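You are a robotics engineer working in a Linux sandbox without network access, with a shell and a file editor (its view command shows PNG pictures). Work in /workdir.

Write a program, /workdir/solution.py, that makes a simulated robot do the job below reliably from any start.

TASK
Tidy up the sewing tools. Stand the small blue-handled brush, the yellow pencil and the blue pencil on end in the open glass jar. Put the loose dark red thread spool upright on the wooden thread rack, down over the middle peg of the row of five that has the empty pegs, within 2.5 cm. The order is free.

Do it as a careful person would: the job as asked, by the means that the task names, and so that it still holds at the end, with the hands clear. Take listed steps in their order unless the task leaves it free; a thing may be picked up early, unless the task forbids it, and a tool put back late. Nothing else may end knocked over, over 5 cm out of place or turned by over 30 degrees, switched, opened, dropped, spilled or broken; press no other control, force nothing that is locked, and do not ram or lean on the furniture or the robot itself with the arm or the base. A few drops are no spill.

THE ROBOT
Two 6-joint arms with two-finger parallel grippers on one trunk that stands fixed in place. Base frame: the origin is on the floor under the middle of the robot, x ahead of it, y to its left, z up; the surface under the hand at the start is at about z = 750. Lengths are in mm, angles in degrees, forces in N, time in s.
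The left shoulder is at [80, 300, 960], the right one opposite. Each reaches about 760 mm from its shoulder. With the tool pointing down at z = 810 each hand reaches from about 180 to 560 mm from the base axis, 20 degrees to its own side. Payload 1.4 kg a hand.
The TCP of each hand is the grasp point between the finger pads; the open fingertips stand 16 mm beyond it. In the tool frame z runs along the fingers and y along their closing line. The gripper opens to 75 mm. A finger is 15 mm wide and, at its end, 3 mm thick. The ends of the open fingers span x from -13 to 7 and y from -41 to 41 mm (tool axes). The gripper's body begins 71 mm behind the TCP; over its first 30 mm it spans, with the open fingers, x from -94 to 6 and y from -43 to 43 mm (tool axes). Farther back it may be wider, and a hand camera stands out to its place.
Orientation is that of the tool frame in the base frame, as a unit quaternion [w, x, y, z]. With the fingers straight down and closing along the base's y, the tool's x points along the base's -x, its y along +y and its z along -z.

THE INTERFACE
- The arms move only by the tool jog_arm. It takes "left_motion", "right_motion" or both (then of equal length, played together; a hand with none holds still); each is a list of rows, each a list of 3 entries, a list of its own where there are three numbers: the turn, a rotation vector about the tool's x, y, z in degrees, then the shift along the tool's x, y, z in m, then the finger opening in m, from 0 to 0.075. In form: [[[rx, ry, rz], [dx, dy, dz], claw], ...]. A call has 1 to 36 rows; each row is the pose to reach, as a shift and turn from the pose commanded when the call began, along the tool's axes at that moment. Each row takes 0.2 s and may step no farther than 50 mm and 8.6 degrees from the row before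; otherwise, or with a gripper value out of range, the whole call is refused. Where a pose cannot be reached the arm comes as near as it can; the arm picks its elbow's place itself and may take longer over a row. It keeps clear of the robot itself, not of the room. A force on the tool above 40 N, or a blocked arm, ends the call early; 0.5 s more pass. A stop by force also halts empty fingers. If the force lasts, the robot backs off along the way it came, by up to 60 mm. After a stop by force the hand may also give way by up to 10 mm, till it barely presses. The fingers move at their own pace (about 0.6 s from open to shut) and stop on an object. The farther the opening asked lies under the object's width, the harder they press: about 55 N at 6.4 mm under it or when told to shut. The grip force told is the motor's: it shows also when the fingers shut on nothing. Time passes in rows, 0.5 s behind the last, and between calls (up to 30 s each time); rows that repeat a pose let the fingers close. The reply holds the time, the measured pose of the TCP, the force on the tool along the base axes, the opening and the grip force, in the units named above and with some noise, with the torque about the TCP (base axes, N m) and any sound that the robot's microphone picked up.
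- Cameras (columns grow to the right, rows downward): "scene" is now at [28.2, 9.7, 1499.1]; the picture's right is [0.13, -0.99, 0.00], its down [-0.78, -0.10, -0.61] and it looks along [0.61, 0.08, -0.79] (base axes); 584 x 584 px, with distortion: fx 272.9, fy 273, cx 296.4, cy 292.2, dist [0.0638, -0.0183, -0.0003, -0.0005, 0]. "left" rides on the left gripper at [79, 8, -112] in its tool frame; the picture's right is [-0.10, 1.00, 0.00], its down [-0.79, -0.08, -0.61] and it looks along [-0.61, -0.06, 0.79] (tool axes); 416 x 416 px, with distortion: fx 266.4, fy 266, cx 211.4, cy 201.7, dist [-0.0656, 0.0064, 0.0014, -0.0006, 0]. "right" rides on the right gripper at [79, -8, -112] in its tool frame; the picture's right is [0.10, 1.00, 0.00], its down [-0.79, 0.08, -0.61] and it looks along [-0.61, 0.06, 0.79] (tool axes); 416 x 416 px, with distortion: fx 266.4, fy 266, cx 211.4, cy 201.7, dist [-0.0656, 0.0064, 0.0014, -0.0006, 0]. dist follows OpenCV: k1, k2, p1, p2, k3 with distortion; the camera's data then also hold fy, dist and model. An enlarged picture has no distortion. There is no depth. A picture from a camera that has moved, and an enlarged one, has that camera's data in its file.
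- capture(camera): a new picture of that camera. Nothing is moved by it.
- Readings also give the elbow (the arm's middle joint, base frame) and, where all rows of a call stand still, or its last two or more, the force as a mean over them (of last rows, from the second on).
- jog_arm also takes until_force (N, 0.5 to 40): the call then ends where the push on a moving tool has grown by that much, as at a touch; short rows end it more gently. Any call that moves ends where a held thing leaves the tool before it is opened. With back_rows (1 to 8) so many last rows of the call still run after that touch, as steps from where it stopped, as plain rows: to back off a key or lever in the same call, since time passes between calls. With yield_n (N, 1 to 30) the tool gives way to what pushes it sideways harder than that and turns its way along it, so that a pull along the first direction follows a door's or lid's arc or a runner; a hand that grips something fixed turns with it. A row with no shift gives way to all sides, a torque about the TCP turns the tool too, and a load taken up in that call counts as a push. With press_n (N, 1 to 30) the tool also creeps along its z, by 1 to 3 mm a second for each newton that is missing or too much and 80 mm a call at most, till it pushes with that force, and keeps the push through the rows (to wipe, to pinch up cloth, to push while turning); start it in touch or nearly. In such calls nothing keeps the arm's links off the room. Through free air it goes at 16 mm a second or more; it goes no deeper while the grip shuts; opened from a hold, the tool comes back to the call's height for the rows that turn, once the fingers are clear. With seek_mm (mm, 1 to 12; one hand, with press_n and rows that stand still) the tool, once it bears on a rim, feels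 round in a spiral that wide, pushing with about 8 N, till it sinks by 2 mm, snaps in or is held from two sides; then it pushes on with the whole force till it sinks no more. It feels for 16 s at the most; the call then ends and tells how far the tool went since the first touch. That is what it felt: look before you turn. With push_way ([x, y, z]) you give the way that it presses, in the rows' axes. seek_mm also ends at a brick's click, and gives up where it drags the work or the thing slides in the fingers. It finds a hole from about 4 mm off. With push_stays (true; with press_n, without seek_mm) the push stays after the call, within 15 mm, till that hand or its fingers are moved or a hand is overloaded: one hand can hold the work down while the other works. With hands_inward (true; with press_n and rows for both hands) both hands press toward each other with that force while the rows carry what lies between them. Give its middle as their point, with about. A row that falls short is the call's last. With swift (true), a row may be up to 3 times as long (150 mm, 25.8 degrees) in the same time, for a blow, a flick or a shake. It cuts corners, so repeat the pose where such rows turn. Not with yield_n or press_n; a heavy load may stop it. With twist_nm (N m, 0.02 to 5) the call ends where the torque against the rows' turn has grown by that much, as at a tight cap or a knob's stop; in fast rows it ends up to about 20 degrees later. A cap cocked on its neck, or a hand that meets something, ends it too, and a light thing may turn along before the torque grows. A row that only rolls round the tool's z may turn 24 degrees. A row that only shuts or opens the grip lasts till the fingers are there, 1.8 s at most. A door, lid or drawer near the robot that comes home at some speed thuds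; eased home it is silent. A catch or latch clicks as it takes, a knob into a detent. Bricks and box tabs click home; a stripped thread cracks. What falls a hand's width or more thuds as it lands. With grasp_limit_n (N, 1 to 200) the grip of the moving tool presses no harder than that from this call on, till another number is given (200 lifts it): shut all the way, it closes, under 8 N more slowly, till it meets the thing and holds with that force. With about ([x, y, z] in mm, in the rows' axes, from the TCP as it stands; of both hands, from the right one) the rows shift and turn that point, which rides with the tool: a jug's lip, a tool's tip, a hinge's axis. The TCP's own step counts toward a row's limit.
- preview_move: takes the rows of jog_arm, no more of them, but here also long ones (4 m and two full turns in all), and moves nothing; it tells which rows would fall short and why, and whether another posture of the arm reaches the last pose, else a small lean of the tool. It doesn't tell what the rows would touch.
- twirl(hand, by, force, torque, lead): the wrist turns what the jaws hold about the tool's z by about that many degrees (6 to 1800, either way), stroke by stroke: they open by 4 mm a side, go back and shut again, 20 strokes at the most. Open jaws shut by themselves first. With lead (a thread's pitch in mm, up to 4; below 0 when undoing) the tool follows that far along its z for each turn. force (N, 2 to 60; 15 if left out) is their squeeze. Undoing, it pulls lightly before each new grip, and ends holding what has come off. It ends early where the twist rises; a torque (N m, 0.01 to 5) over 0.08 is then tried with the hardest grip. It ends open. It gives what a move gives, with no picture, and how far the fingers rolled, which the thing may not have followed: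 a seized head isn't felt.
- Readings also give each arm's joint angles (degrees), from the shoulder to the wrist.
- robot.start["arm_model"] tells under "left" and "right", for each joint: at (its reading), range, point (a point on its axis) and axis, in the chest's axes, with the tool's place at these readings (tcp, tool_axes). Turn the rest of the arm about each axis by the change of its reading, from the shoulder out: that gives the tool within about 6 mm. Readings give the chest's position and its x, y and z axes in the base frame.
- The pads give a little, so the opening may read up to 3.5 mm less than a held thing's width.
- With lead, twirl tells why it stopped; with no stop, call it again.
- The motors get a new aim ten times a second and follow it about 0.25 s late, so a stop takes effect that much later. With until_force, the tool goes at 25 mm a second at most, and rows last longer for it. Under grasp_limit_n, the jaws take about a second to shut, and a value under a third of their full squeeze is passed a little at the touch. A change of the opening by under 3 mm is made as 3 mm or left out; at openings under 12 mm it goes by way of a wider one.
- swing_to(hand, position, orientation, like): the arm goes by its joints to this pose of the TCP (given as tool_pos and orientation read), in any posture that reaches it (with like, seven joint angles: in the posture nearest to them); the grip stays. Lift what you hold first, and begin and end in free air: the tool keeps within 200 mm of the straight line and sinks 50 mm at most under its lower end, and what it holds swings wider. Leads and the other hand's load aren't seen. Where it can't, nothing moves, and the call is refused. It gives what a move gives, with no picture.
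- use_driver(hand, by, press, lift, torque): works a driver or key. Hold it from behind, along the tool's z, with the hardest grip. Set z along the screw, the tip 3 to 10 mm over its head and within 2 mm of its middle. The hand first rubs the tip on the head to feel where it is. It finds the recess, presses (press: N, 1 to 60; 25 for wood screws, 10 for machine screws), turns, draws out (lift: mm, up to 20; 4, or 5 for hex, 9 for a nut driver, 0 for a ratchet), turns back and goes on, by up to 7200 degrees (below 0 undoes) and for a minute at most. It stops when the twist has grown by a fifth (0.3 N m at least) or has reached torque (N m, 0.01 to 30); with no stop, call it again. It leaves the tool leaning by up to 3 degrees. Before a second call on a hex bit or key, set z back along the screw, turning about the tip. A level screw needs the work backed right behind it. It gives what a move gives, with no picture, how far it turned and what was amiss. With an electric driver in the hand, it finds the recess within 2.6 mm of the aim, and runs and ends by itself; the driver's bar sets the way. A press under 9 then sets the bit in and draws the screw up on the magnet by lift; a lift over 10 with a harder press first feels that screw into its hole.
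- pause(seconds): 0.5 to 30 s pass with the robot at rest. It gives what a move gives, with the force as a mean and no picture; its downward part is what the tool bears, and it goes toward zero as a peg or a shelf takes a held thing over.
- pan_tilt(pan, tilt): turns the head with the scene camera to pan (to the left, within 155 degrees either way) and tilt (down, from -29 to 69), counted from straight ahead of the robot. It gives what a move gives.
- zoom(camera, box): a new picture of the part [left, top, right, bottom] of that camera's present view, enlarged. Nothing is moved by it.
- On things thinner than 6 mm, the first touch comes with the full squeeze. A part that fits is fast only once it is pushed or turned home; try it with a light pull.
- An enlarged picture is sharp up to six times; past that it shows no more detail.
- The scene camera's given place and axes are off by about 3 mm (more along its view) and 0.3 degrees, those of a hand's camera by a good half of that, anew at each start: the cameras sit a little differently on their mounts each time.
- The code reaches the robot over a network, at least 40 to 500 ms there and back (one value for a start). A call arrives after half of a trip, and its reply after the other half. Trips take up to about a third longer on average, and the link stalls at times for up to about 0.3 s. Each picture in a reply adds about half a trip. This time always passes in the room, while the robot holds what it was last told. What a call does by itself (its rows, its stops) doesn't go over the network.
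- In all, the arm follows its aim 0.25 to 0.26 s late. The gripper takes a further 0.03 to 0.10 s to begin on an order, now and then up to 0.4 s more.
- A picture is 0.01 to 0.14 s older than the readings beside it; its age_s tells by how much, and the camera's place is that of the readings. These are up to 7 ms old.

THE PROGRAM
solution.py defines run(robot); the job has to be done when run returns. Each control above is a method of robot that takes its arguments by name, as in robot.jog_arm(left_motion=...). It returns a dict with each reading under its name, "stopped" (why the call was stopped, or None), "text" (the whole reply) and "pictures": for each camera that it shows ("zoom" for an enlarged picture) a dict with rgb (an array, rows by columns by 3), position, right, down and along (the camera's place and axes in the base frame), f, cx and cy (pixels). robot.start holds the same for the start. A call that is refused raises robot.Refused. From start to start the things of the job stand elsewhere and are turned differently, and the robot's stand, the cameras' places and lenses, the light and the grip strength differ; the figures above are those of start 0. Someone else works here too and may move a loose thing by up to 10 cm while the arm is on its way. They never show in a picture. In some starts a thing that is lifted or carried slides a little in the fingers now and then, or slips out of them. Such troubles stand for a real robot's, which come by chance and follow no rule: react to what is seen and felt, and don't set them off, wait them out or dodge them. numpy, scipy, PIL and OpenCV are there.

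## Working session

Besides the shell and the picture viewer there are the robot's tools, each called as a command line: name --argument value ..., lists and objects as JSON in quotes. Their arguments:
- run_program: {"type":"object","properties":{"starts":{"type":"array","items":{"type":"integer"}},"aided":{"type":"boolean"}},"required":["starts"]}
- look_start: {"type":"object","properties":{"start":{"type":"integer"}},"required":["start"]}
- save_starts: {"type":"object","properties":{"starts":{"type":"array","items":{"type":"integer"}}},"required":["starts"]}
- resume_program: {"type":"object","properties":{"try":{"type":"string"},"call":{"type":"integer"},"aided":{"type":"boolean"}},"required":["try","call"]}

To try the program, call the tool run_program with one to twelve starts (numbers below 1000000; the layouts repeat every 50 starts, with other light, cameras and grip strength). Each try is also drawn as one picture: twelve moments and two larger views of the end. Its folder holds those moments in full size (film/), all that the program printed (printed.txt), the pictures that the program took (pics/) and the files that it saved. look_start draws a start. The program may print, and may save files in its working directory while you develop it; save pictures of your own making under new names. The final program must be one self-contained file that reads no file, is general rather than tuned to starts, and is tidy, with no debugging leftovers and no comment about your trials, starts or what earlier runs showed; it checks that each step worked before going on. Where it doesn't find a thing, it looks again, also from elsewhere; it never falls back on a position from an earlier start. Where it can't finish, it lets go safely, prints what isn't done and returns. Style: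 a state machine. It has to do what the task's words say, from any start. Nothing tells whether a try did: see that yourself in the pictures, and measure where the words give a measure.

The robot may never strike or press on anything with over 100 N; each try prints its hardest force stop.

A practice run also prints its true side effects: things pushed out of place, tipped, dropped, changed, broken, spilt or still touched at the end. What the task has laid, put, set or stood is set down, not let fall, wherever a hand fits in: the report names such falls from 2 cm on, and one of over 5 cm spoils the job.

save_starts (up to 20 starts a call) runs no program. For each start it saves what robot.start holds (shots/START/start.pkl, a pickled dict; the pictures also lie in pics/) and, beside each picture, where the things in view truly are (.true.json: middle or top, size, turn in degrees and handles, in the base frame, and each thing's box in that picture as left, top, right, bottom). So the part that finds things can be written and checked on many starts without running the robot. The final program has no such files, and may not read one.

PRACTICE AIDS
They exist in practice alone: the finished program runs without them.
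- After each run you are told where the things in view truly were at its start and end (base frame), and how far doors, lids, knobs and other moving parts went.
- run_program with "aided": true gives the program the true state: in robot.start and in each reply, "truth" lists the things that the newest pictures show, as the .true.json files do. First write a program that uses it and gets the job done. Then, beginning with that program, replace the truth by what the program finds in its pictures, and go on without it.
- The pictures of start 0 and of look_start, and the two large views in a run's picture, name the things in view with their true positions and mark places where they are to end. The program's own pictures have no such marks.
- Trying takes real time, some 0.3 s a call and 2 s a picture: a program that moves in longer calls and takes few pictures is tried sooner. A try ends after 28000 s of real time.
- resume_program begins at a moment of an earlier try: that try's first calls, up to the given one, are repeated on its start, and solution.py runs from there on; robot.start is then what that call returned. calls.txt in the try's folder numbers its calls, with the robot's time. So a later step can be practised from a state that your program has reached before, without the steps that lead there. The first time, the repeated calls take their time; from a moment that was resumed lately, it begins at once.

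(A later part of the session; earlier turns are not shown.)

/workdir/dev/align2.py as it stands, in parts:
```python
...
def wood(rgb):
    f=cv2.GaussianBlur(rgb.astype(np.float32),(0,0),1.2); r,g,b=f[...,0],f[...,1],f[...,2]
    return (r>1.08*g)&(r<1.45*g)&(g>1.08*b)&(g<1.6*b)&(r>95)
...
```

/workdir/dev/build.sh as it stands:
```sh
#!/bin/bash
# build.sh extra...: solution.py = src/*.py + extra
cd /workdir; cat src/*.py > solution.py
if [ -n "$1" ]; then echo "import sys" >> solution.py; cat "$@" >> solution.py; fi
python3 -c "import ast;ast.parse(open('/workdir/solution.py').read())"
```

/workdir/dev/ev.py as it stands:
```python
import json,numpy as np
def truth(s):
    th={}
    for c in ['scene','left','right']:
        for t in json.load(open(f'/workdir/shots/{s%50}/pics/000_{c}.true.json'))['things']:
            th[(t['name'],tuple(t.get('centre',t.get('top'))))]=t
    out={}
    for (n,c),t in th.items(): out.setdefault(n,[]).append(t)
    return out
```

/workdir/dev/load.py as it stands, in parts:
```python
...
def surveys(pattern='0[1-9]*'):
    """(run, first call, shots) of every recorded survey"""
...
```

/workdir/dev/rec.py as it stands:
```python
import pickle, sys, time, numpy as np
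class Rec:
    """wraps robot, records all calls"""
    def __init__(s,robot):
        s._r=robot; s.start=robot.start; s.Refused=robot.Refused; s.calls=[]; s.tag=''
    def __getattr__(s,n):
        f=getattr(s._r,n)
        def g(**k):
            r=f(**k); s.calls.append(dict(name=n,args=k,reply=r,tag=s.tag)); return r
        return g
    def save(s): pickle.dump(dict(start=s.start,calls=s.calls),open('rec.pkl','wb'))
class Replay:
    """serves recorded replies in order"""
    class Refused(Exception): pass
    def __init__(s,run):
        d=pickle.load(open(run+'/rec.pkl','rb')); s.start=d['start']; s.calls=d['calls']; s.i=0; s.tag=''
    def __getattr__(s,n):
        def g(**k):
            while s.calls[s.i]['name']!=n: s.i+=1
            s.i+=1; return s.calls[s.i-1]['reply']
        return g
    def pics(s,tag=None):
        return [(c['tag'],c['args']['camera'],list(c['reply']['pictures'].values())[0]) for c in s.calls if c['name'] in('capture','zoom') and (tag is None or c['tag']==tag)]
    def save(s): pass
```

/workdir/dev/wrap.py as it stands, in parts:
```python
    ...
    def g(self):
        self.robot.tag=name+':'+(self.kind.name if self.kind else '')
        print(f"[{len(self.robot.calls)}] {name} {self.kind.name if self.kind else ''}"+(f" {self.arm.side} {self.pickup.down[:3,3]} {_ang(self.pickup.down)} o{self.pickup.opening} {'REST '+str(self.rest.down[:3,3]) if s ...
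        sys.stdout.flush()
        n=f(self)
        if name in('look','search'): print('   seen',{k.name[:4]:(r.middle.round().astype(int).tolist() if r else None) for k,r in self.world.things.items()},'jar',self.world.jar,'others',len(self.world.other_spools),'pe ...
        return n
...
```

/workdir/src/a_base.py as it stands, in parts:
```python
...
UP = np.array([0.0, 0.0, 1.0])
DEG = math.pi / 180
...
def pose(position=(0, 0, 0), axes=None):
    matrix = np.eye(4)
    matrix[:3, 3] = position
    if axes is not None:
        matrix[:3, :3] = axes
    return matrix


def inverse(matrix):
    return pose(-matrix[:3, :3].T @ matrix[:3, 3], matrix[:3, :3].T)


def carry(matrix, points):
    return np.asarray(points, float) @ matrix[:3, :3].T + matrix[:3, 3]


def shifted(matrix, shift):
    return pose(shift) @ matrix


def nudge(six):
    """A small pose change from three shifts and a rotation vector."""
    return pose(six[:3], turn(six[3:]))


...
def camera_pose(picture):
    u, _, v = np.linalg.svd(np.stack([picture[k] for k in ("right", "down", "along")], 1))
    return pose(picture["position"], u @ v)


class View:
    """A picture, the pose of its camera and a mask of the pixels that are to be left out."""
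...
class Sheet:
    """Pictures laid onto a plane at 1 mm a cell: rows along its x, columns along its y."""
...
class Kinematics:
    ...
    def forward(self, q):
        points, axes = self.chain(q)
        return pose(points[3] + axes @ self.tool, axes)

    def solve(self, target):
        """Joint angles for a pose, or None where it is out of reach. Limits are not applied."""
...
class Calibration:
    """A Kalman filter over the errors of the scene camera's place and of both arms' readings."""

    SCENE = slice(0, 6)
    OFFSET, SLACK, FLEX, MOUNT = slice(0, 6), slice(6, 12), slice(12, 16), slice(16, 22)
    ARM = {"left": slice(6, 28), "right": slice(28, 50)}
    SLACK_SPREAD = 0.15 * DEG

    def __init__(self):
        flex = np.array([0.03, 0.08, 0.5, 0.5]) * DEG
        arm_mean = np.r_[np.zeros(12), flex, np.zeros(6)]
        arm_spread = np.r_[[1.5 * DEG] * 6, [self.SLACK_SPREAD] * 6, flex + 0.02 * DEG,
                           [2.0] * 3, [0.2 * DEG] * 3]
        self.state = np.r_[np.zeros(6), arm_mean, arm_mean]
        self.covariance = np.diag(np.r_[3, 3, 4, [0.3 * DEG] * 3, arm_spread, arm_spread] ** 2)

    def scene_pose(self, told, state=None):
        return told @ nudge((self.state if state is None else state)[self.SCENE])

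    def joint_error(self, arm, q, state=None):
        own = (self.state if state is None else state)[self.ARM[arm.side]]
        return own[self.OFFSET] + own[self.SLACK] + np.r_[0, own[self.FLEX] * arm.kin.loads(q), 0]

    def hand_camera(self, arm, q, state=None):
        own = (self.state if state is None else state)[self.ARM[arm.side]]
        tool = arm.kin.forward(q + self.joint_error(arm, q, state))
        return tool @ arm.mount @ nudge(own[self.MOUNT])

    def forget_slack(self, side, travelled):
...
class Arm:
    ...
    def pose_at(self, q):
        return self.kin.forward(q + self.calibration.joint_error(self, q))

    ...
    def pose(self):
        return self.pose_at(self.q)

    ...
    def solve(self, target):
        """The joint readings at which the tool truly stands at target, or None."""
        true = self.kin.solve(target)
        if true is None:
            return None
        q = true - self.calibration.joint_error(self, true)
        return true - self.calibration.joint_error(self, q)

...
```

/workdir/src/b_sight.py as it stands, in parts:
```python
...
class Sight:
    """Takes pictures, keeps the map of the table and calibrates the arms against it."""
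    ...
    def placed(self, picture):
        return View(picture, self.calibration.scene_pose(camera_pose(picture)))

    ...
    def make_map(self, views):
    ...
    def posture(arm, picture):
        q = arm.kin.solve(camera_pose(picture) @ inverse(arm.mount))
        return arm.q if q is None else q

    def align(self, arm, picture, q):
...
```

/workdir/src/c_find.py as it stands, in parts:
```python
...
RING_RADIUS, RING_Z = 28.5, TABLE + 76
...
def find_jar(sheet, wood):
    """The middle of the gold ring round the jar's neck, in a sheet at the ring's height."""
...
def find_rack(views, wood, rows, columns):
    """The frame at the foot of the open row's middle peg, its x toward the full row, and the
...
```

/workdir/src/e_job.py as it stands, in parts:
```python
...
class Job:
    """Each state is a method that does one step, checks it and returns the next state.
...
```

```bash
cd /workdir; cp -r src /tmp/src_before; python3 - <<'E'
def sub(path, old, new, count=1):
    s=open(path).read(); assert old in s, (path, old); open(path,'w').write(s.replace(old,new,count))
A='src/a_base.py'
sub(A,'''    OFFSET, SLACK, FLEX, MOUNT = slice(0, 6), slice(6, 12), slice(12, 16), slice(16, 22)
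    ARM = {"left": slice(6, 28), "right": slice(28, 50)}''','''    OFFSET, SLACK, FLEX, MOUNT, STAND = slice(0, 6), slice(6, 12), slice(12, 16), slice(16, 22), slice(22, 25)
    ARM = {"left": slice(6, 31), "right": slice(31, 56)}
    STAND_SPREAD = 5.0''')
sub(A,"flex, np.zeros(6)]","flex, np.zeros(9)]")
sub(A,"[2.0] * 3, [0.2 * DEG] * 3]","[2.0] * 3, [0.2 * DEG] * 3, [self.STAND_SPREAD] * 3]")
sub(A,'''    def hand_camera(self, arm, q, state=None):
        own = (self.state if state is None else state)[self.ARM[arm.side]]
        tool = arm.kin.forward(q + self.joint_error(arm, q, state))
        return tool @ arm.mount @ nudge(own[self.MOUNT])
''','''    def stand(self, arm, state=None):
        return (self.state if state is None else state)[self.ARM[arm.side]][self.STAND]

    def tool(self, arm, q, state=None):
        return shifted(arm.kin.forward(q + self.joint_error(arm, q, state)), self.stand(arm, state))

    def hand_camera(self, arm, q, state=None):
        own = (self.state if state is None else state)[self.ARM[arm.side]]
        return self.tool(arm, q, state) @ arm.mount @ nudge(own[self.MOUNT])
''')
sub(A,"return self.kin.forward(q + self.calibration.joint_error(self, q))","return self.calibration.tool(self, q)")
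sub(A,"true = self.kin.solve(target)\n","true = self.kin.solve(shifted(target, -self.calibration.stand(self)))\n")
E
cat > dev/t_cal.py <<'E'
exec(open('/workdir/dev/load.py').read())
for run in sys.argv[2:]:
  for var in eval(sys.argv[1]):
    Calibration.STAND_SPREAD,Calibration.SLACK_SPREAD=var[0],var[1]*DEG
    R=Replay('/workdir/runs/'+run); J=Job(R); cal=J.sight.calibration
    J.sight.make_map([J.sight.placed(list(c['reply']['pictures'].values())[0]) for c in [c for c in R.calls if c['name']=='zoom'][:8]])
    out=[]; frozen=False; sc=[]
    for i,c in enumerate(R.calls):
        if c['name']=='capture' and c['args']['camera']!='scene':
            a=getattr(J,c['args']['camera']); p=c['reply']['pictures'][a.side]; q=J.sight.posture(a,p)
            def tip(): return carry(inverse(cal.scene_pose(J.sight.map_eye)),carry(a.pose_at(q),[0,0,15]))
            b=tip(); ok=J.sight.align(a,p,q)
            if c['tag'].startswith(('confirm','release','aim')): out.append(np.linalg.norm(tip()-b) if ok else np.nan)
            sc.append(cal.state[:6]*[1,1,1,57.3,57.3,57.3])
    print(run,var,np.round(out,1),'\n   ',sc[-1],[ (cal.state[cal.ARM[s]][cal.STAND].round(1),cal.state[cal.ARM[s]][cal.MOUNT][:3].round(1)) for s in('left','right')],flush=True)
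E
V="[(5,.15),(5,.3)]"; (python3 dev/t_cal.py $V 012_start0 012_start1 > /tmp/p1 &  python3 dev/t_cal.py $V 012_start3 012_start16 > /tmp/p2; wait; cat /tmp/p1 /tmp/p2 | sed 's/array//g')
```

```text
012_start0 (5, 0.15) [3.7 1.5 2.4 7.3 1.2 3.4 1.4 1.7 0.1] 
    [-2.62 -1.3  -7.39 -0.15 -0.2  -0.24] [(([ 9.9, -5. ,  2.9]), ([-0.9, -1.5, -2.6])), (([-6.3, -2.3,  2.5]), ([-0. ,  1.4, -0.4]))]
012_start0 (5, 0.3) [3.4 1.6 2.6 7.3 1.1 2.8 1.4 1.9 0.1] 
    [-2.43 -0.41 -4.74 -0.11 -0.19 -0.24] [(([ 9.6, -4.7,  3. ]), ([-0.2, -0.7, -2.3])), (([-6.3, -2. ,  1.9]), ([0.2, 1.4, 0.1]))]
012_start1 (5, 0.15) [3.3 1.2 nan 1.9 nan 0.6 0.6 0.8 0.7 0.2 0.2 0.4] 
    [-0.76 -2.63 -3.06 -0.37  0.05 -0.04] [(([-1.1, -4.6, -2.7]), ([ 0.2, -0.5,  0.7])), (([-2.2,  2.5, -0.7]), ([-0. ,  1. , -1.4]))]
012_start1 (5, 0.3) [2.7 1.2 nan 1.4 nan 0.6 1.1 0.9 0.7 0.2 0.2 0.4] 
    [-0.78 -1.96 -0.51 -0.37  0.03 -0.04] [(([-1.1, -5. , -3. ]), ([ 0.3, -0.4,  1.1])), (([-2.9,  2.8, -0.3]), ([ 0.1,  0.9, -0.9]))]
012_start3 (5, 0.15) [5.8 2.6 3.7 1.6 1.2 nan 1.3 nan 1.3 0.6 0.4 0.5 0.5 0.2] 
    [ 1.86 -3.26 -1.31 -0.29  0.04  0.33] [(([-12.4,   4.2,   0.4]), ([ 1.5,  0.2, -2. ])), (([6.1, 1. , 0.5]), ([ 1.2,  0.8, -1.6]))]
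012_start3 (5, 0.3) [4.6 2.2 4.9 2.  1.3 nan 1.8 nan 1.7 0.8 0.5 0.6 0.5 0.2] 
    [ 1.59 -2.67  0.75 -0.29  0.05  0.32] [(([-12. ,   3.2,  -1.1]), ([ 1. ,  0.3, -1.4])), (([5.3, 1.2, 0.1]), ([ 1.1,  0.7, -1.3]))]
012_start16 (5, 0.15) [2.1 1.1 4.2 3.1 1.3 0.8 nan 2.8 nan 1.2 1.1 1.5 0.2] 
    [ 1.87 -0.9  -0.41 -0.15  0.11  0.32] [(([-9.6,  4.1, -1.9]), ([-2.1, -0.9, -2.2])), (([ 7.9,  1.1, -0.3]), ([0.6, 1.3, 1.1]))]
012_start16 (5, 0.3) [2.7 1.5 4.7 3.4 1.6 1.  nan 2.7 nan 1.8 1.2 1.8 0.2] 
    [ 1.93 -0.29  1.9  -0.16  0.1   0.31] [(([-9.4,  3.2, -2.5]), ([-2. , -0.7, -1.5])), (([7. , 2.1, 0.4]), ([0.6, 1.2, 1. ]))]
```

```bash
cd /workdir; cat > dev/t2.py <<'E'
exec(open('/workdir/dev/load.py').read())
rc=(Sight.MAP_ROWS,Sight.MAP_COLUMNS); last=None
for run,i,G in surveys('01[12]*'):
    if run==last: continue
    last=run; s=int(run.split('start')[1]); T=truth(s); w=G[0].wood['scene']; out=[]
    for V in ([View(g.view.picture,camera_pose(g.view.picture)) for g in G[:8]],[g.view for g in G[:8]]):
        out+=[(find_rack(V,w,*rc)[0][:3,3]-T['free thread peg'][0]['top'])[:2].round(1),(find_jar(Sheet(V,pose(UP*RING_Z),*rc),w)-T['button jar'][0]['centre'])[:2].round(1)]
    st=Replay('/workdir/runs/'+run).start
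    print(run,*out,st['chest position'],st['head pan, tilt'],G[0].view.picture['position'])
E
python3 dev/t2.py
```

```text
011_start1 [ 7.2 -1.5] [ 8.1 -1.1] [ 5.7 -0.9] [ 7.  -1.5] [0.1, -0.0, 960.1] [1.2, 54.7] [  26.2    0.1 1495.6]
011_start16 [2.  2.8] [5.8 1. ] [ 2.7 -9.6] [ -1.2 -12.5] [-0.1, 0.0, 960.1] [-10.4, 54.3] [  26.2   -0.  1495.7]
011_start3 [-0.2  1.8] [3.  2.3] [ 5.1 -8.5] [-0.3 -7.5] [0.1, 0.1, 960.0] [4.1, 54.1] [  26.1    0.1 1495.6]
011_start9 [-2.3  2.9] [-3.3  3.2] [ 3.2 -7.4] [-0.3 -7.6] [-0.1, -0.0, 959.9] [0.2, 54.2] [  26.1    0.  1495.6]
012_start0 [-3.7 -5.9] [-1.9 -7.2] [-11.1   5.6] [-2.8  7.3] [-0.0, -0.2, 960.1] [7.5, 52.3] [  26.1   -0.1 1495.7]
012_start1 [ 7.2 -1.5] [ 8.1 -1.1] [ 5.5 -0.9] [ 6.7 -1.1] [0.1, -0.0, 960.1] [1.2, 54.7] [  26.2    0.1 1495.6]
012_start16 [2.  2.8] [5.8 1. ] [ 2.7 -9.1] [ -1.2 -12.4] [-0.1, 0.0, 960.1] [-10.4, 54.3] [  26.2   -0.  1495.7]
012_start3 [-0.2  1.8] [3.  2.3] [ 5.  -8.5] [-0.6 -7.2] [0.1, 0.1, 960.0] [4.1, 54.1] [  26.1    0.1 1495.6]
```

```bash
cd /workdir; sed -i 's/    STAND_SPREAD = 5.0\n//; s/STAND_SPREAD = 5.0/STAND_SPREAD = 6.0/; s/SLACK_SPREAD = 0.15 \* DEG/SLACK_SPREAD = 0.2 * DEG/' src/a_base.py; dev/build.sh dev/wrap.py; python3 -c "import ast;ast.parse(open('solution.py').read())"
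```

```text
(no output)
```

run_program --starts '[0,51,2,4,5,6,7,8,10,11,12,13]'

```text
start 0: the program ran to its end; ended at 465 s after 219 calls; force stops 0; side effects: none; picture: runs/013_start0/film.png
truly, at the start (base frame, mm): lint brush middle [394.0, 13.0, 753.0], turned -124.0 degrees; button jar middle [644.0, -186.0, 796.0], turned 91.0 degrees; pencil middle [473.0, -5.0, 754.0], turned 82.0 degrees; pencil middle [564.0, -149.0, 754.0], turned -76.0 degrees; thread spool middle [550.0, 310.0, 778.0], turned 90.0 degrees; free thread peg top [548.0, 170.0, 762.0], turned -90.0 degrees; thread spool middle [592.0, 250.0, 790.0], turned 129.0 degrees; thread spool middle [592.0, 210.0, 790.0], turned 46.0 degrees; thread stand middle [570.0, 170.0, 773.0], turned -90.0 degrees; thread spool middle [592.0, 170.0, 790.0], turned -161.0 degrees; thread spool middle [592.0, 130.0, 790.0], turned -27.0 degrees; thread spool middle [548.0, 90.0, 790.0], turned -61.0 degrees; button middle [637.0, -198.0, 756.0], turned 85.0 degrees; button middle [637.0, -174.0, 756.0], turned 89.0 degrees; thread spool middle [592.0, 90.0, 790.0], turned -136.0 degrees; button middle [658.0, -186.0, 756.0], turned 35.0 degrees
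truly, at the end (base frame, mm): lint brush middle [659.0, -198.0, 805.0], turned -44.0 degrees; button jar middle [644.0, -186.0, 796.0], turned 92.0 degrees; pencil middle [659.0, -188.0, 832.0], turned -134.0 degrees; pencil middle [654.0, -178.0, 830.0], turned 32.0 degrees; thread spool middle [548.0, 171.0, 790.0], turned 91.0 degrees; free thread peg top [548.0, 170.0, 762.0], turned -90.0 degrees; monitor power button middle [415.0, -695.0, 888.0], slid to -0.0 (shut 0.0, open 2.0); thread spool middle [470.0, 550.0, 778.0], turned 90.0 degrees; thread spool middle [470.0, 650.0, 778.0], turned 90.0 degrees; monitor middle [585.0, -730.0, 962.0], turned 90.0 degrees
truly, parts that move: bobbin box lid turns from 0 (shut) to 120 (open) degrees: -0 at the start, -0 to -0 on the way, -0 at the end; handwheel turns from 0 (shut) to 360 (open) degrees: 0 at the start, 0 to 0 on the way, 0 at the end; stitch dial turns from 0 (shut) to 180 (open) degrees: 0 at the start, 0 to 0 on the way, 0 at the end; stitch length dial turns from 0 (shut) to 240 (open) degrees: 150 at the start, 150 to 150 on the way, 150 at the end; stitch width wheel turns from 0 (shut) to 100 (open) degrees: 50 at the start, 50 to 50 on the way, 50 at the end; red clip jaw turns from 0 (shut) to 32 (open) degrees: -0 at the start, -0 to -0 on the way, -0 at the end; remote button one slides from 0 (shut) to 2 (open) mm: -0 at the start, -0 to -0 on the way, -0 at the end; remote button two slides from 0 (shut) to 2 (open) mm: -0 at the start, -0 to -0 on the way, -0 at the end

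start 51: the program ran to its end; ended at 325 s after 168 calls; force stops 0; side effects: none; picture: runs/013_start51/film.png
truly, at the start (base frame, mm): lint brush middle [364.0, -58.0, 753.0], turned -34.0 degrees; button jar middle [658.0, -227.0, 796.0], turned 140.0 degrees; pencil middle [531.0, -91.0, 754.0], turned 71.0 degrees; pencil middle [546.0, -291.0, 754.0], turned 90.0 degrees; thread spool middle [500.0, 260.0, 778.0], turned 90.0 degrees; free thread peg top [498.0, 120.0, 762.0], turned -90.0 degrees; thread spool middle [420.0, 500.0, 778.0], turned 90.0 degrees; thread spool middle [542.0, 200.0, 790.0], turned 129.0 degrees; thread spool middle [542.0, 160.0, 790.0], turned 46.0 degrees; thread spool middle [498.0, 40.0, 790.0], turned -61.0 degrees; thread spool middle [542.0, 120.0, 790.0], turned -161.0 degrees; thread stand middle [520.0, 120.0, 773.0], turned -90.0 degrees; thread spool middle [542.0, 80.0, 790.0], turned -27.0 degrees; thread spool middle [420.0, 600.0, 778.0], turned 90.0 degrees; thread spool middle [542.0, 40.0, 790.0], turned -136.0 degrees; bobbin middle [618.0, 135.0, 760.0], turned 90.0 degrees
truly, at the end (base frame, mm): lint brush middle [666.0, -220.0, 807.0], turned 27.0 degrees; button jar middle [658.0, -227.0, 796.0], turned 140.0 degrees; pencil middle [663.0, -241.0, 832.0], turned -30.0 degrees; pencil middle [672.0, -227.0, 831.0], turned 26.0 degrees; thread spool middle [499.0, 120.0, 790.0], turned 90.0 degrees; free thread peg top [498.0, 120.0, 762.0], turned -90.0 degrees; thread spool middle [420.0, 500.0, 778.0], turned 90.0 degrees; thread spool middle [420.0, 600.0, 778.0], turned 90.0 degrees; monitor middle [535.0, -780.0, 962.0], turned 90.0 degrees
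truly, parts that move: bobbin box lid turns from 0 (shut) to 120 (open) degrees: -0 at the start, -0 to -0 on the way, -0 at the end; remote button one slides from 0 (shut) to 2 (open) mm: -0 at the start, -0 to -0 on the way, -0 at the end; remote button two slides from 0 (shut) to 2 (open) mm: -0 at the start, -0 to -0 on the way, -0 at the end; stitch dial turns from 0 (shut) to 180 (open) degrees: 0 at the start, 0 to 0 on the way, 0 at the end; handwheel turns from 0 (shut) to 360 (open) degrees: 0 at the start, 0 to 0 on the way, 0 at the end; stitch length dial turns from 0 (shut) to 240 (open) degrees: 150 at the start, 150 to 150 on the way, 150 at the end; red clip jaw turns from 0 (shut) to 32 (open) degrees: -0 at the start, -0 to -0 on the way, -0 at the end; winder spindle turns from 0 (shut) to 360 (open) degrees: -0 at the start, -0 to -0 on the way, -0 at the end

start 2: the program ran to its end; ended at 344 s after 188 calls; force stops 0; side effects: none; picture: runs/013_start2/film.png
truly, at the start (base frame, mm): lint brush middle [333.0, -77.0, 753.0], turned 42.0 degrees; button jar middle [652.0, -204.0, 796.0], turned 175.0 degrees; pencil middle [416.0, 17.0, 754.0], turned -106.0 degrees; pencil middle [502.0, -355.0, 754.0], turned -9.0 degrees; thread spool middle [500.0, 260.0, 778.0], turned 90.0 degrees; free thread peg top [498.0, 120.0, 762.0], turned -90.0 degrees; thread spool middle [420.0, 500.0, 778.0], turned 90.0 degrees; thread spool middle [542.0, 200.0, 790.0], turned 129.0 degrees; thread spool middle [542.0, 160.0, 790.0], turned 46.0 degrees; thread spool middle [542.0, 120.0, 790.0], turned -161.0 degrees; thread stand middle [520.0, 120.0, 773.0], turned -90.0 degrees; thread spool middle [498.0, 40.0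, 790.0], turned -61.0 degrees; thread spool middle [542.0, 80.0, 790.0], turned -27.0 degrees; thread spool middle [420.0, 600.0, 778.0], turned 90.0 degrees; thread spool middle [542.0, 40.0, 790.0], turned -136.0 degrees; bobbin middle [618.0, 135.0, 760.0], turned 90.0 degrees
truly, at the end (base frame, mm): lint brush middle [656.0, -195.0, 807.0], turned 118.0 degrees; button jar middle [652.0, -204.0, 796.0], turned 175.0 degrees; pencil middle [654.0, -219.0, 831.0], turned 140.0 degrees; pencil middle [665.0, -201.0, 831.0], turned 30.0 degrees; thread spool middle [497.0, 120.0, 790.0], turned 90.0 degrees; free thread peg top [498.0, 120.0, 762.0], turned -90.0 degrees; thread spool middle [420.0, 500.0, 778.0], turned 90.0 degrees; thread spool middle [420.0, 600.0, 778.0], turned 90.0 degrees; monitor middle [535.0, -780.0, 962.0], turned 90.0 degrees
truly, parts that move: bobbin box lid turns from 0 (shut) to 120 (open) degrees: -0 at the start, -0 to -0 on the way, -0 at the end; remote button one slides from 0 (shut) to 2 (open) mm: -0 at the start, -0 to -0 on the way, -0 at the end; remote button two slides from 0 (shut) to 2 (open) mm: -0 at the start, -0 to -0 on the way, -0 at the end; stitch dial turns from 0 (shut) to 180 (open) degrees: 0 at the start, 0 to 0 on the way, 0 at the end; red clip jaw turns from 0 (shut) to 32 (open) degrees: -0 at the start, -0 to -0 on the way, -0 at the end; remote back button slides from 0 (shut) to 2 (open) mm: -0 at the start, -0 to -0 on the way, -0 at the end; remote next button slides from 0 (shut) to 2 (open) mm: -0 at the start, -0 to -0 on the way, -0 at the end; remote ok button slides from 0 (shut) to 2 (open) mm: -0 at the start, -0 to -0 on the way, -0 at the end

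start 4: the program ran to its end; ended at 369 s after 190 calls; force stops 0; side effects: none; picture: runs/013_start4/film.png
truly, at the start (base frame, mm): lint brush middle [348.0, -83.0, 753.0], turned -76.0 degrees; button jar middle [588.0, -206.0, 796.0], turned -12.0 degrees; pencil middle [451.0, -161.0, 754.0], turned 103.0 degrees; pencil middle [489.0, -335.0, 754.0], turned 119.0 degrees; thread spool middle [500.0, 260.0, 778.0], turned 90.0 degrees; free thread peg top [498.0, 120.0, 762.0], turned -90.0 degrees; thread spool middle [420.0, 500.0, 778.0], turned 90.0 degrees; thread spool middle [542.0, 200.0, 790.0], turned 129.0 degrees; thread spool middle [542.0, 160.0, 790.0], turned 46.0 degrees; thread spool middle [542.0, 120.0, 790.0], turned -161.0 degrees; thread spool middle [498.0, 40.0, 790.0], turned -61.0 degrees; thread stand middle [520.0, 120.0, 773.0], turned -90.0 degrees; thread spool middle [542.0, 80.0, 790.0], turned -27.0 degrees; thread spool middle [420.0, 600.0, 778.0], turned 90.0 degrees; thread spool middle [542.0, 40.0, 790.0], turned -136.0 degrees; button middle [578.0, -197.0, 756.0], turned -19.0 degrees
truly, at the end (base frame, mm): lint brush middle [592.0, -218.0, 805.0], turned -48.0 degrees; button jar middle [588.0, -206.0, 796.0], turned -12.0 degrees; pencil middle [602.0, -205.0, 831.0], turned -17.0 degrees; pencil middle [599.0, -212.0, 830.0], turned -17.0 degrees; thread spool middle [499.0, 120.0, 790.0], turned 91.0 degrees; free thread peg top [498.0, 120.0, 762.0], turned -90.0 degrees; thread spool middle [420.0, 500.0, 778.0], turned 90.0 degrees; thread spool middle [420.0, 600.0, 778.0], turned 90.0 degrees; monitor middle [535.0, -780.0, 962.0], turned 90.0 degrees
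truly, parts that move: bobbin box lid turns from 0 (shut) to 120 (open) degrees: -0 at the start, -0 to -0 on the way, -0 at the end; remote button one slides from 0 (shut) to 2 (open) mm: -0 at the start, -0 to -0 on the way, -0 at the end; remote button two slides from 0 (shut) to 2 (open) mm: -0 at the start, -0 to -0 on the way, -0 at the end; handwheel turns from 0 (shut) to 360 (open) degrees: 0 at the start, 0 to 0 on the way, 0 at the end; stitch dial turns from 0 (shut) to 180 (open) degrees: 0 at the start, 0 to 0 on the way, 0 at the end

start 5: the program ran to its end; ended at 373 s after 179 calls; force stops 0; side effects: none; picture: runs/013_start5/film.png
truly, at the start (base frame, mm): lint brush middle [471.0, -95.0, 753.0], turned 52.0 degrees; button jar middle [657.0, -250.0, 796.0], turned -39.0 degrees; pencil middle [395.0, -139.0, 754.0], turned 82.0 degrees; pencil middle [457.0, -308.0, 754.0], turned 78.0 degrees; thread spool middle [500.0, 210.0, 778.0], turned 90.0 degrees; free thread peg top [498.0, 70.0, 762.0], turned -90.0 degrees; thread spool middle [420.0, 450.0, 778.0], turned 90.0 degrees; thread spool middle [498.0, -10.0, 790.0], turned -61.0 degrees; thread spool middle [542.0, 150.0, 790.0], turned 129.0 degrees; thread spool middle [420.0, 550.0, 778.0], turned 90.0 degrees; thread spool middle [542.0, 110.0, 790.0], turned 46.0 degrees; thread spool middle [542.0, -10.0, 790.0], turned -136.0 degrees; thread spool middle [542.0, 70.0, 790.0], turned -161.0 degrees; thread spool middle [542.0, 30.0, 790.0], turned -27.0 degrees; thread stand middle [520.0, 70.0, 773.0], turned -90.0 degrees
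truly, at the end (base frame, mm): lint brush middle [663.0, -246.0, 806.0], turned 18.0 degrees; button jar middle [657.0, -250.0, 796.0], turned -39.0 degrees; pencil middle [664.0, -262.0, 831.0], turned -29.0 degrees; pencil middle [672.0, -254.0, 832.0], turned 26.0 degrees; thread spool middle [498.0, 71.0, 790.0], turned 90.0 degrees; free thread peg top [498.0, 70.0, 762.0], turned -90.0 degrees; thread spool middle [420.0, 450.0, 778.0], turned 90.0 degrees; thread spool middle [420.0, 550.0, 778.0], turned 90.0 degrees
truly, parts that move: bobbin box lid turns from 0 (shut) to 120 (open) degrees: -0 at the start, -0 to -0 on the way, -0 at the end; stitch dial turns from 0 (shut) to 180 (open) degrees: 0 at the start, 0 to 0 on the way, 0 at the end; handwheel turns from 0 (shut) to 360 (open) degrees: 0 at the start, 0 to 0 on the way, 0 at the end; stitch length dial turns from 0 (shut) to 240 (open) degrees: 150 at the start, 150 to 150 on the way, 150 at the end; winder spindle turns from 0 (shut) to 360 (open) degrees: -0 at the start, -0 to -0 on the way, -0 at the end

start 6: the program ran to its end; ended at 362 s after 176 calls; force stops 0; side effects: none; picture: runs/013_start6/film.png
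truly, at the start (base frame, mm): lint brush middle [370.0, -15.0, 753.0], turned 85.0 degrees; button jar middle [552.0, -127.0, 796.0], turned -48.0 degrees; pencil middle [412.0, -37.0, 754.0], turned -96.0 degrees; pencil middle [502.0, -312.0, 754.0], turned -24.0 degrees; thread spool middle [450.0, 310.0, 778.0], turned 90.0 degrees; free thread peg top [448.0, 170.0, 762.0], turned -90.0 degrees; thread spool middle [492.0, 250.0, 790.0], turned 129.0 degrees; thread spool middle [492.0, 210.0, 790.0], turned 46.0 degrees; thread spool middle [492.0, 170.0, 790.0], turned -161.0 degrees; thread stand middle [470.0, 170.0, 773.0], turned -90.0 degrees; thread spool middle [492.0, 130.0, 790.0], turned -27.0 degrees; thread spool middle [448.0, 90.0, 790.0], turned -61.0 degrees; thread spool middle [370.0, 550.0, 778.0], turned 90.0 degrees; thread spool middle [492.0, 90.0, 790.0], turned -136.0 degrees; bobbin middle [568.0, 185.0, 760.0], turned 90.0 degrees; bobbin middle [568.0, 155.0, 760.0], turned 90.0 degrees
truly, at the end (base frame, mm): lint brush middle [564.0, -126.0, 808.0], turned -177.0 degrees; button jar middle [552.0, -127.0, 796.0], turned -48.0 degrees; pencil middle [556.0, -115.0, 830.0], turned -138.0 degrees; pencil middle [562.0, -120.0, 831.0], turned 42.0 degrees; thread spool middle [447.0, 170.0, 790.0], turned 90.0 degrees; free thread peg top [448.0, 170.0, 762.0], turned -90.0 degrees; thread spool middle [370.0, 550.0, 778.0], turned 90.0 degrees; thread spool middle [370.0, 650.0, 778.0], turned 90.0 degrees; monitor middle [485.0, -730.0, 962.0], turned 90.0 degrees; thread spool middle [492.0, 250.0, 790.0], turned 129.0 degrees; remote button two middle [559.0, -484.0, 766.0], slid to -0.0 (shut 0.0, open 2.0); remote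 next button middle [570.0, -498.0, 766.0], slid to -0.0 (shut 0.0, open 2.0); remote button one middle [573.0, -473.0, 766.0], slid to -0.0 (shut 0.0, open 2.0); remote control middle [575.0, -490.0, 759.0], turned -142.0 degrees; thread spool middle [492.0, 210.0, 790.0], turned 46.0 degrees
truly, parts that move: remote button two slides from 0 (shut) to 2 (open) mm: -0 at the start, -0 to -0 on the way, -0 at the end; remote back button slides from 0 (shut) to 2 (open) mm: -0 at the start, -0 to -0 on the way, -0 at the end; remote next button slides from 0 (shut) to 2 (open) mm: -0 at the start, -0 to -0 on the way, -0 at the end; remote button one slides from 0 (shut) to 2 (open) mm: -0 at the start, -0 to -0 on the way, -0 at the end; bobbin box lid turns from 0 (shut) to 120 (open) degrees: -0 at the start, -0 to -0 on the way, -0 at the end; handwheel turns from 0 (shut) to 360 (open) degrees: 0 at the start, 0 to 0 on the way, 0 at the end; stitch length dial turns from 0 (shut) to 240 (open) degrees: 150 at the start, 150 to 150 on the way, 150 at the end; stitch dial turns from 0 (shut) to 180 (open) degrees: 0 at the start, 0 to 0 on the way, 0 at the end

start 7: the program ran to its end; ended at 1094 s after 443 calls; force stops 2, the hardest at 40 N; side effects: button jar tipped; button tipped; button tipped; button tipped; button jar was pushed out of place; picture: runs/013_start7/film.png
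truly, at the start (base frame, mm): lint brush middle [356.0, -70.0, 753.0], turned 2.0 degrees; button jar middle [587.0, -197.0, 796.0], turned -78.0 degrees; pencil middle [401.0, -34.0, 754.0], turned -174.0 degrees; pencil middle [443.0, -282.0, 754.0], turned -19.0 degrees; thread spool middle [500.0, 260.0, 778.0], turned 90.0 degrees; free thread peg top [498.0, 120.0, 762.0], turned -90.0 degrees; thread spool middle [542.0, 200.0, 790.0], turned 129.0 degrees; thread spool middle [542.0, 160.0, 790.0], turned 46.0 degrees; thread spool middle [420.0, 500.0, 778.0], turned 90.0 degrees; thread spool middle [542.0, 120.0, 790.0], turned -161.0 degrees; thread stand middle [520.0, 120.0, 773.0], turned -90.0 degrees; button middle [596.0, -207.0, 756.0], turned -81.0 degrees; thread spool middle [542.0, 80.0, 790.0], turned -27.0 degrees; thread spool middle [498.0, 40.0, 790.0], turned -61.0 degrees; thread spool middle [542.0, 40.0, 790.0], turned -136.0 degrees; bobbin box lid middle [631.0, 105.0, 772.0], turned to -0.0 degrees (shut 0.0, open 120.0)
truly, at the end (base frame, mm): lint brush middle [406.0, -264.0, 764.0], turned -13.0 degrees; button jar middle [398.0, -263.0, 785.0], turned 71.0 degrees; pencil middle [398.0, -37.0, 754.0], turned -173.0 degrees; pencil middle [443.0, -279.0, 764.0], turned -11.0 degrees; thread spool middle [498.0, 121.0, 790.0], turned 91.0 degrees; free thread peg top [498.0, 120.0, 762.0], turned -90.0 degrees; thread spool middle [420.0, 500.0, 778.0], turned 90.0 degrees; thread spool middle [420.0, 600.0, 778.0], turned 90.0 degrees; monitor power button middle [365.0, -745.0, 888.0], slid to -0.0 (shut 0.0, open 2.0); monitor middle [535.0, -780.0, 962.0], turned 90.0 degrees
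truly, parts that move: bobbin box lid turns from 0 (shut) to 120 (open) degrees: -0 at the start, -0 to -0 on the way, -0 at the end; remote button two slides from 0 (shut) to 2 (open) mm: -0 at the start, -0 to -0 on the way, -0 at the end; remote button one slides from 0 (shut) to 2 (open) mm: -0 at the start, -0 to -0 on the way, -0 at the end; handwheel turns from 0 (shut) to 360 (open) degrees: 0 at the start, 0 to 0 on the way, 0 at the end; remote back button slides from 0 (shut) to 2 (open) mm: -0 at the start, -0 to -0 on the way, -0 at the end; remote next button slides from 0 (shut) to 2 (open) mm: -0 at the start, -0 to -0 on the way, -0 at the end; remote ok button slides from 0 (shut) to 2 (open) mm: -0 at the start, -0 to -0 on the way, -0 at the end; stitch dial turns from 0 (shut) to 180 (open) degrees: 0 at the start, 0 to 0 on the way, 0 at the end

start 8: the program ran to its end; ended at 378 s after 187 calls; force stops 0; side effects: none; picture: runs/013_start8/film.png
truly, at the start (base frame, mm): lint brush middle [416.0, -163.0, 753.0], turned -37.0 degrees; button jar middle [541.0, -202.0, 796.0], turned 171.0 degrees; pencil middle [383.0, -14.0, 754.0], turned 101.0 degrees; pencil middle [537.0, -287.0, 754.0], turned 9.0 degrees; thread spool middle [500.0, 310.0, 778.0], turned 90.0 degrees; free thread peg top [498.0, 170.0, 762.0], turned -90.0 degrees; thread spool middle [542.0, 250.0, 790.0], turned 129.0 degrees; thread spool middle [542.0, 210.0, 790.0], turned 46.0 degrees; button middle [528.0, -207.0, 756.0], turned 168.0 degrees; thread spool middle [542.0, 170.0, 790.0], turned -161.0 degrees; button middle [552.0, -211.0, 756.0], turned 165.0 degrees; thread stand middle [520.0, 170.0, 773.0], turned -90.0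 degrees; thread spool middle [542.0, 130.0, 790.0], turned -27.0 degrees; thread spool middle [498.0, 90.0, 790.0], turned -61.0 degrees; thread spool middle [420.0, 550.0, 778.0], turned 90.0 degrees; thread spool middle [542.0, 90.0, 790.0], turned -136.0 degrees
truly, at the end (base frame, mm): lint brush middle [547.0, -192.0, 807.0], turned -109.0 degrees; button jar middle [541.0, -202.0, 796.0], turned 171.0 degrees; pencil middle [547.0, -197.0, 832.0], turned -143.0 degrees; pencil middle [555.0, -199.0, 831.0], turned 42.0 degrees; thread spool middle [497.0, 171.0, 790.0], turned 90.0 degrees; free thread peg top [498.0, 170.0, 762.0], turned -90.0 degrees; monitor power button middle [365.0, -695.0, 888.0], slid to -0.0 (shut 0.0, open 2.0); thread spool middle [420.0, 550.0, 778.0], turned 90.0 degrees; thread spool middle [420.0, 650.0, 778.0], turned 90.0 degrees; monitor middle [535.0, -730.0, 962.0], turned 90.0 degrees; thread spool middle [542.0, 250.0, 790.0], turned 129.0 degrees
truly, parts that move: remote button two slides from 0 (shut) to 2 (open) mm: -0 at the start, -0 to -0 on the way, -0 at the end; remote next button slides from 0 (shut) to 2 (open) mm: -0 at the start, -0 to -0 on the way, -0 at the end; bobbin box lid turns from 0 (shut) to 120 (open) degrees: -0 at the start, -0 to -0 on the way, -0 at the end; handwheel turns from 0 (shut) to 360 (open) degrees: 0 at the start, 0 to 0 on the way, 0 at the end; stitch dial turns from 0 (shut) to 180 (open) degrees: 0 at the start, 0 to 0 on the way, 0 at the end; stitch length dial turns from 0 (shut) to 240 (open) degrees: 150 at the start, 150 to 150 on the way, 150 at the end; winder spindle turns from 0 (shut) to 360 (open) degrees: -0 at the start, -0 to -0 on the way, -0 at the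 end; remote button one slides from 0 (shut) to 2 (open) mm: -0 at the start, -0 to -0 on the way, -0 at the end

start 10: the program ran to its end; ended at 332 s after 169 calls; force stops 0; side effects: none; picture: runs/013_start10/film.png
truly, at the start (base frame, mm): lint brush middle [389.0, -155.0, 753.0], turned -122.0 degrees; button jar middle [720.0, -180.0, 796.0], turned 125.0 degrees; pencil middle [475.0, -23.0, 754.0], turned 166.0 degrees; pencil middle [543.0, -297.0, 754.0], turned -70.0 degrees; thread spool middle [550.0, 310.0, 778.0], turned 90.0 degrees; free thread peg top [548.0, 170.0, 762.0], turned -90.0 degrees; thread spool middle [592.0, 250.0, 790.0], turned 129.0 degrees; thread spool middle [592.0, 210.0, 790.0], turned 46.0 degrees; thread stand middle [570.0, 170.0, 773.0], turned -90.0 degrees; thread spool middle [592.0, 170.0, 790.0], turned -161.0 degrees; thread spool middle [548.0, 90.0, 790.0], turned -61.0 degrees; thread spool middle [592.0, 130.0, 790.0], turned -27.0 degrees; thread spool middle [470.0, 550.0, 778.0], turned 90.0 degrees; thread spool middle [592.0, 90.0, 790.0], turned -136.0 degrees; bobbin middle [668.0, 185.0, 760.0], turned 90.0 degrees; bobbin middle [668.0, 155.0, 760.0], turned 90.0 degrees
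truly, at the end (base frame, mm): lint brush middle [720.0, -170.0, 806.0], turned -85.0 degrees; button jar middle [720.0, -180.0, 796.0], turned 125.0 degrees; pencil middle [724.0, -172.0, 833.0], turned 32.0 degrees; pencil middle [731.0, -174.0, 829.0], turned -142.0 degrees; thread spool middle [548.0, 171.0, 790.0], turned 90.0 degrees; free thread peg top [548.0, 170.0, 762.0], turned -90.0 degrees; monitor power button middle [415.0, -695.0, 888.0], slid to -0.0 (shut 0.0, open 2.0); thread spool middle [470.0, 550.0, 778.0], turned 90.0 degrees; thread spool middle [470.0, 650.0, 778.0], turned 90.0 degrees; monitor middle [585.0, -730.0, 962.0], turned 90.0 degrees
truly, parts that move: bobbin box lid turns from 0 (shut) to 120 (open) degrees: -0 at the start, -0 to -0 on the way, -0 at the end; handwheel turns from 0 (shut) to 360 (open) degrees: 0 at the start, 0 to 0 on the way, 0 at the end; stitch dial turns from 0 (shut) to 180 (open) degrees: 0 at the start, 0 to 0 on the way, 0 at the end; stitch length dial turns from 0 (shut) to 240 (open) degrees: 150 at the start, 150 to 150 on the way, 150 at the end; winder spindle turns from 0 (shut) to 360 (open) degrees: -0 at the start, -0 to -0 on the way, -0 at the end; red clip jaw turns from 0 (shut) to 32 (open) degrees: -0 at the start, -0 to -0 on the way, -0 at the end; power switch turns from -14 (shut) to 14 (open) degrees: 14 at the start, 14 to 14 on the way, 14 at the end; stitch width wheel turns from 0 (shut) to 100 (open) degrees: 50 at the start, 50 to 50 on the way, 50 at the end

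start 11: the program ran to its end; ended at 388 s after 184 calls; force stops 0; side effects: none; picture: runs/013_start11/film.png
truly, at the start (base frame, mm): lint brush middle [334.0, -174.0, 753.0], turned -55.0 degrees; button jar middle [611.0, -240.0, 796.0], turned -92.0 degrees; pencil middle [471.0, -208.0, 754.0], turned -101.0 degrees; pencil middle [548.0, -370.0, 754.0], turned 20.0 degrees; thread spool middle [500.0, 210.0, 778.0], turned 90.0 degrees; free thread peg top [498.0, 70.0, 762.0], turned -90.0 degrees; thread spool middle [420.0, 450.0, 778.0], turned 90.0 degrees; thread spool middle [542.0, 150.0, 790.0], turned 129.0 degrees; thread spool middle [420.0, 550.0, 778.0], turned 90.0 degrees; thread spool middle [542.0, 110.0, 790.0], turned 46.0 degrees; thread spool middle [498.0, -10.0, 790.0], turned -61.0 degrees; thread spool middle [542.0, 70.0, 790.0], turned -161.0 degrees; button middle [597.0, -240.0, 756.0], turned -149.0 degrees; thread stand middle [520.0, 70.0, 773.0], turned -90.0 degrees; button middle [618.0, -252.0, 756.0], turned -95.0 degrees; thread spool middle [542.0, -10.0, 790.0], turned -136.0 degrees
truly, at the end (base frame, mm): lint brush middle [619.0, -251.0, 805.0], turned -24.0 degrees; button jar middle [611.0, -240.0, 796.0], turned -92.0 degrees; pencil middle [609.0, -236.0, 843.0], turned 42.0 degrees; pencil middle [625.0, -239.0, 831.0], turned -26.0 degrees; thread spool middle [498.0, 70.0, 790.0], turned 90.0 degrees; free thread peg top [498.0, 70.0, 762.0], turned -90.0 degrees; thread spool middle [420.0, 450.0, 778.0], turned 90.0 degrees; thread spool middle [420.0, 550.0, 778.0], turned 90.0 degrees
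truly, parts that move: red clip jaw turns from 0 (shut) to 32 (open) degrees: -0 at the start, -0 to -0 on the way, -0 at the end; power switch turns from -14 (shut) to 14 (open) degrees: 14 at the start, 14 to 14 on the way, 14 at the end; handwheel turns from 0 (shut) to 360 (open) degrees: 0 at the start, 0 to 0 on the way, 0 at the end; stitch dial turns from 0 (shut) to 180 (open) degrees: 0 at the start, 0 to 0 on the way, 0 at the end; remote button one slides from 0 (shut) to 2 (open) mm: -0 at the start, -0 to -0 on the way, -0 at the end; remote button two slides from 0 (shut) to 2 (open) mm: -0 at the start, -0 to -0 on the way, -0 at the end; remote back button slides from 0 (shut) to 2 (open) mm: -0 at the start, -0 to -0 on the way, -0 at the end; bobbin box lid turns from 0 (shut) to 120 (open) degrees: -0 at the start, -0 to -0 on the way, -0 at the end

start 12: the program ran to its end; ended at 611 s after 277 calls; force stops 0; side effects: none; picture: runs/013_start12/film.png
truly, at the start (base frame, mm): lint brush middle [356.0, -111.0, 753.0], turned -50.0 degrees; button jar middle [583.0, -136.0, 796.0], turned -108.0 degrees; pencil middle [471.0, -5.0, 754.0], turned 90.0 degrees; pencil middle [489.0, -286.0, 754.0], turned 106.0 degrees; thread spool middle [500.0, 310.0, 778.0], turned 90.0 degrees; free thread peg top [498.0, 170.0, 762.0], turned -90.0 degrees; thread spool middle [542.0, 250.0, 790.0], turned 129.0 degrees; thread spool middle [542.0, 210.0, 790.0], turned 46.0 degrees; thread spool middle [542.0, 170.0, 790.0], turned -161.0 degrees; thread stand middle [520.0, 170.0, 773.0], turned -90.0 degrees; thread spool middle [498.0, 90.0, 790.0], turned -61.0 degrees; thread spool middle [420.0, 550.0, 778.0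], turned 90.0 degrees; thread spool middle [542.0, 130.0, 790.0], turned -27.0 degrees; thread spool middle [542.0, 90.0, 790.0], turned -136.0 degrees; button middle [570.0, -132.0, 756.0], turned -165.0 degrees; bobbin middle [618.0, 185.0, 760.0], turned 90.0 degrees
truly, at the end (base frame, mm): lint brush middle [588.0, -123.0, 805.0], turned 113.0 degrees; button jar middle [583.0, -136.0, 796.0], turned -108.0 degrees; pencil middle [577.0, -121.0, 833.0], turned -75.0 degrees; pencil middle [593.0, -127.0, 831.0], turned 67.0 degrees; thread spool middle [497.0, 170.0, 790.0], turned 91.0 degrees; free thread peg top [498.0, 170.0, 762.0], turned -90.0 degrees; monitor power button middle [365.0, -695.0, 888.0], slid to -0.0 (shut 0.0, open 2.0); thread spool middle [420.0, 550.0, 778.0], turned 90.0 degrees; thread spool middle [420.0, 650.0, 778.0], turned 90.0 degrees; monitor middle [535.0, -730.0, 962.0], turned 90.0 degrees; thread spool middle [542.0, 250.0, 790.0], turned 129.0 degrees
truly, parts that move: remote button two slides from 0 (shut) to 2 (open) mm: -0 at the start, -0 to -0 on the way, -0 at the end; bobbin box lid turns from 0 (shut) to 120 (open) degrees: -0 at the start, -0 to -0 on the way, -0 at the end; handwheel turns from 0 (shut) to 360 (open) degrees: 0 at the start, 0 to 0 on the way, 0 at the end; remote button one slides from 0 (shut) to 2 (open) mm: -0 at the start, -0 to -0 on the way, -0 at the end; remote next button slides from 0 (shut) to 2 (open) mm: -0 at the start, -0 to -0 on the way, -0 at the end; remote back button slides from 0 (shut) to 2 (open) mm: -0 at the start, -0 to -0 on the way, -0 at the end; red clip jaw turns from 0 (shut) to 32 (open) degrees: -0 at the start, -0 to -0 on the way, -0 at the end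; stitch dial turns from 0 (shut) to 180 (open) degrees: 0 at the start, 0 to 0 on the way, 0 at the end

start 13: the program ran to its end; ended at 374 s after 198 calls; force stops 0; side effects: none; picture: runs/013_start13/film.png
truly, at the start (base frame, mm): lint brush middle [519.0, -64.0, 753.0], turned 147.0 degrees; button jar middle [561.0, -213.0, 796.0], turned 178.0 degrees; pencil middle [387.0, -105.0, 754.0], turned -98.0 degrees; pencil middle [497.0, -290.0, 754.0], turned -177.0 degrees; thread spool middle [500.0, 260.0, 778.0], turned 90.0 degrees; free thread peg top [498.0, 120.0, 762.0], turned -90.0 degrees; thread spool middle [420.0, 500.0, 778.0], turned 90.0 degrees; thread spool middle [542.0, 200.0, 790.0], turned 129.0 degrees; thread spool middle [542.0, 160.0, 790.0], turned 46.0 degrees; thread spool middle [542.0, 120.0, 790.0], turned -161.0 degrees; thread spool middle [498.0, 40.0, 790.0], turned -61.0 degrees; thread stand middle [520.0, 120.0, 773.0], turned -90.0 degrees; thread spool middle [542.0, 80.0, 790.0], turned -27.0 degrees; thread spool middle [420.0, 600.0, 778.0], turned 90.0 degrees; thread spool middle [542.0, 40.0, 790.0], turned -136.0 degrees; button middle [549.0, -220.0, 756.0], turned 175.0 degrees
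truly, at the end (base frame, mm): lint brush middle [573.0, -215.0, 808.0], turned -1.0 degrees; button jar middle [561.0, -213.0, 796.0], turned 178.0 degrees; pencil middle [571.0, -222.0, 830.0], turned 171.0 degrees; pencil middle [574.0, -206.0, 831.0], turned -2.0 degrees; thread spool middle [497.0, 121.0, 790.0], turned 91.0 degrees; free thread peg top [498.0, 120.0, 762.0], turned -90.0 degrees; thread spool middle [420.0, 500.0, 778.0], turned 90.0 degrees; thread spool middle [420.0, 600.0, 778.0], turned 90.0 degrees; monitor middle [535.0, -780.0, 962.0], turned 90.0 degrees
truly, parts that move: bobbin box lid turns from 0 (shut) to 120 (open) degrees: -0 at the start, -0 to -0 on the way, -0 at the end; remote button one slides from 0 (shut) to 2 (open) mm: -0 at the start, -0 to -0 on the way, -0 at the end; remote button two slides from 0 (shut) to 2 (open) mm: -0 at the start, -0 to -0 on the way, -0 at the end; handwheel turns from 0 (shut) to 360 (open) degrees: 0 at the start, 0 to 0 on the way, 0 at the end; stitch dial turns from 0 (shut) to 180 (open) degrees: 0 at the start, 0 to 0 on the way, 0 at the end; stitch length dial turns from 0 (shut) to 240 (open) degrees: 150 at the start, 150 to 150 on the way, 150 at the end
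```

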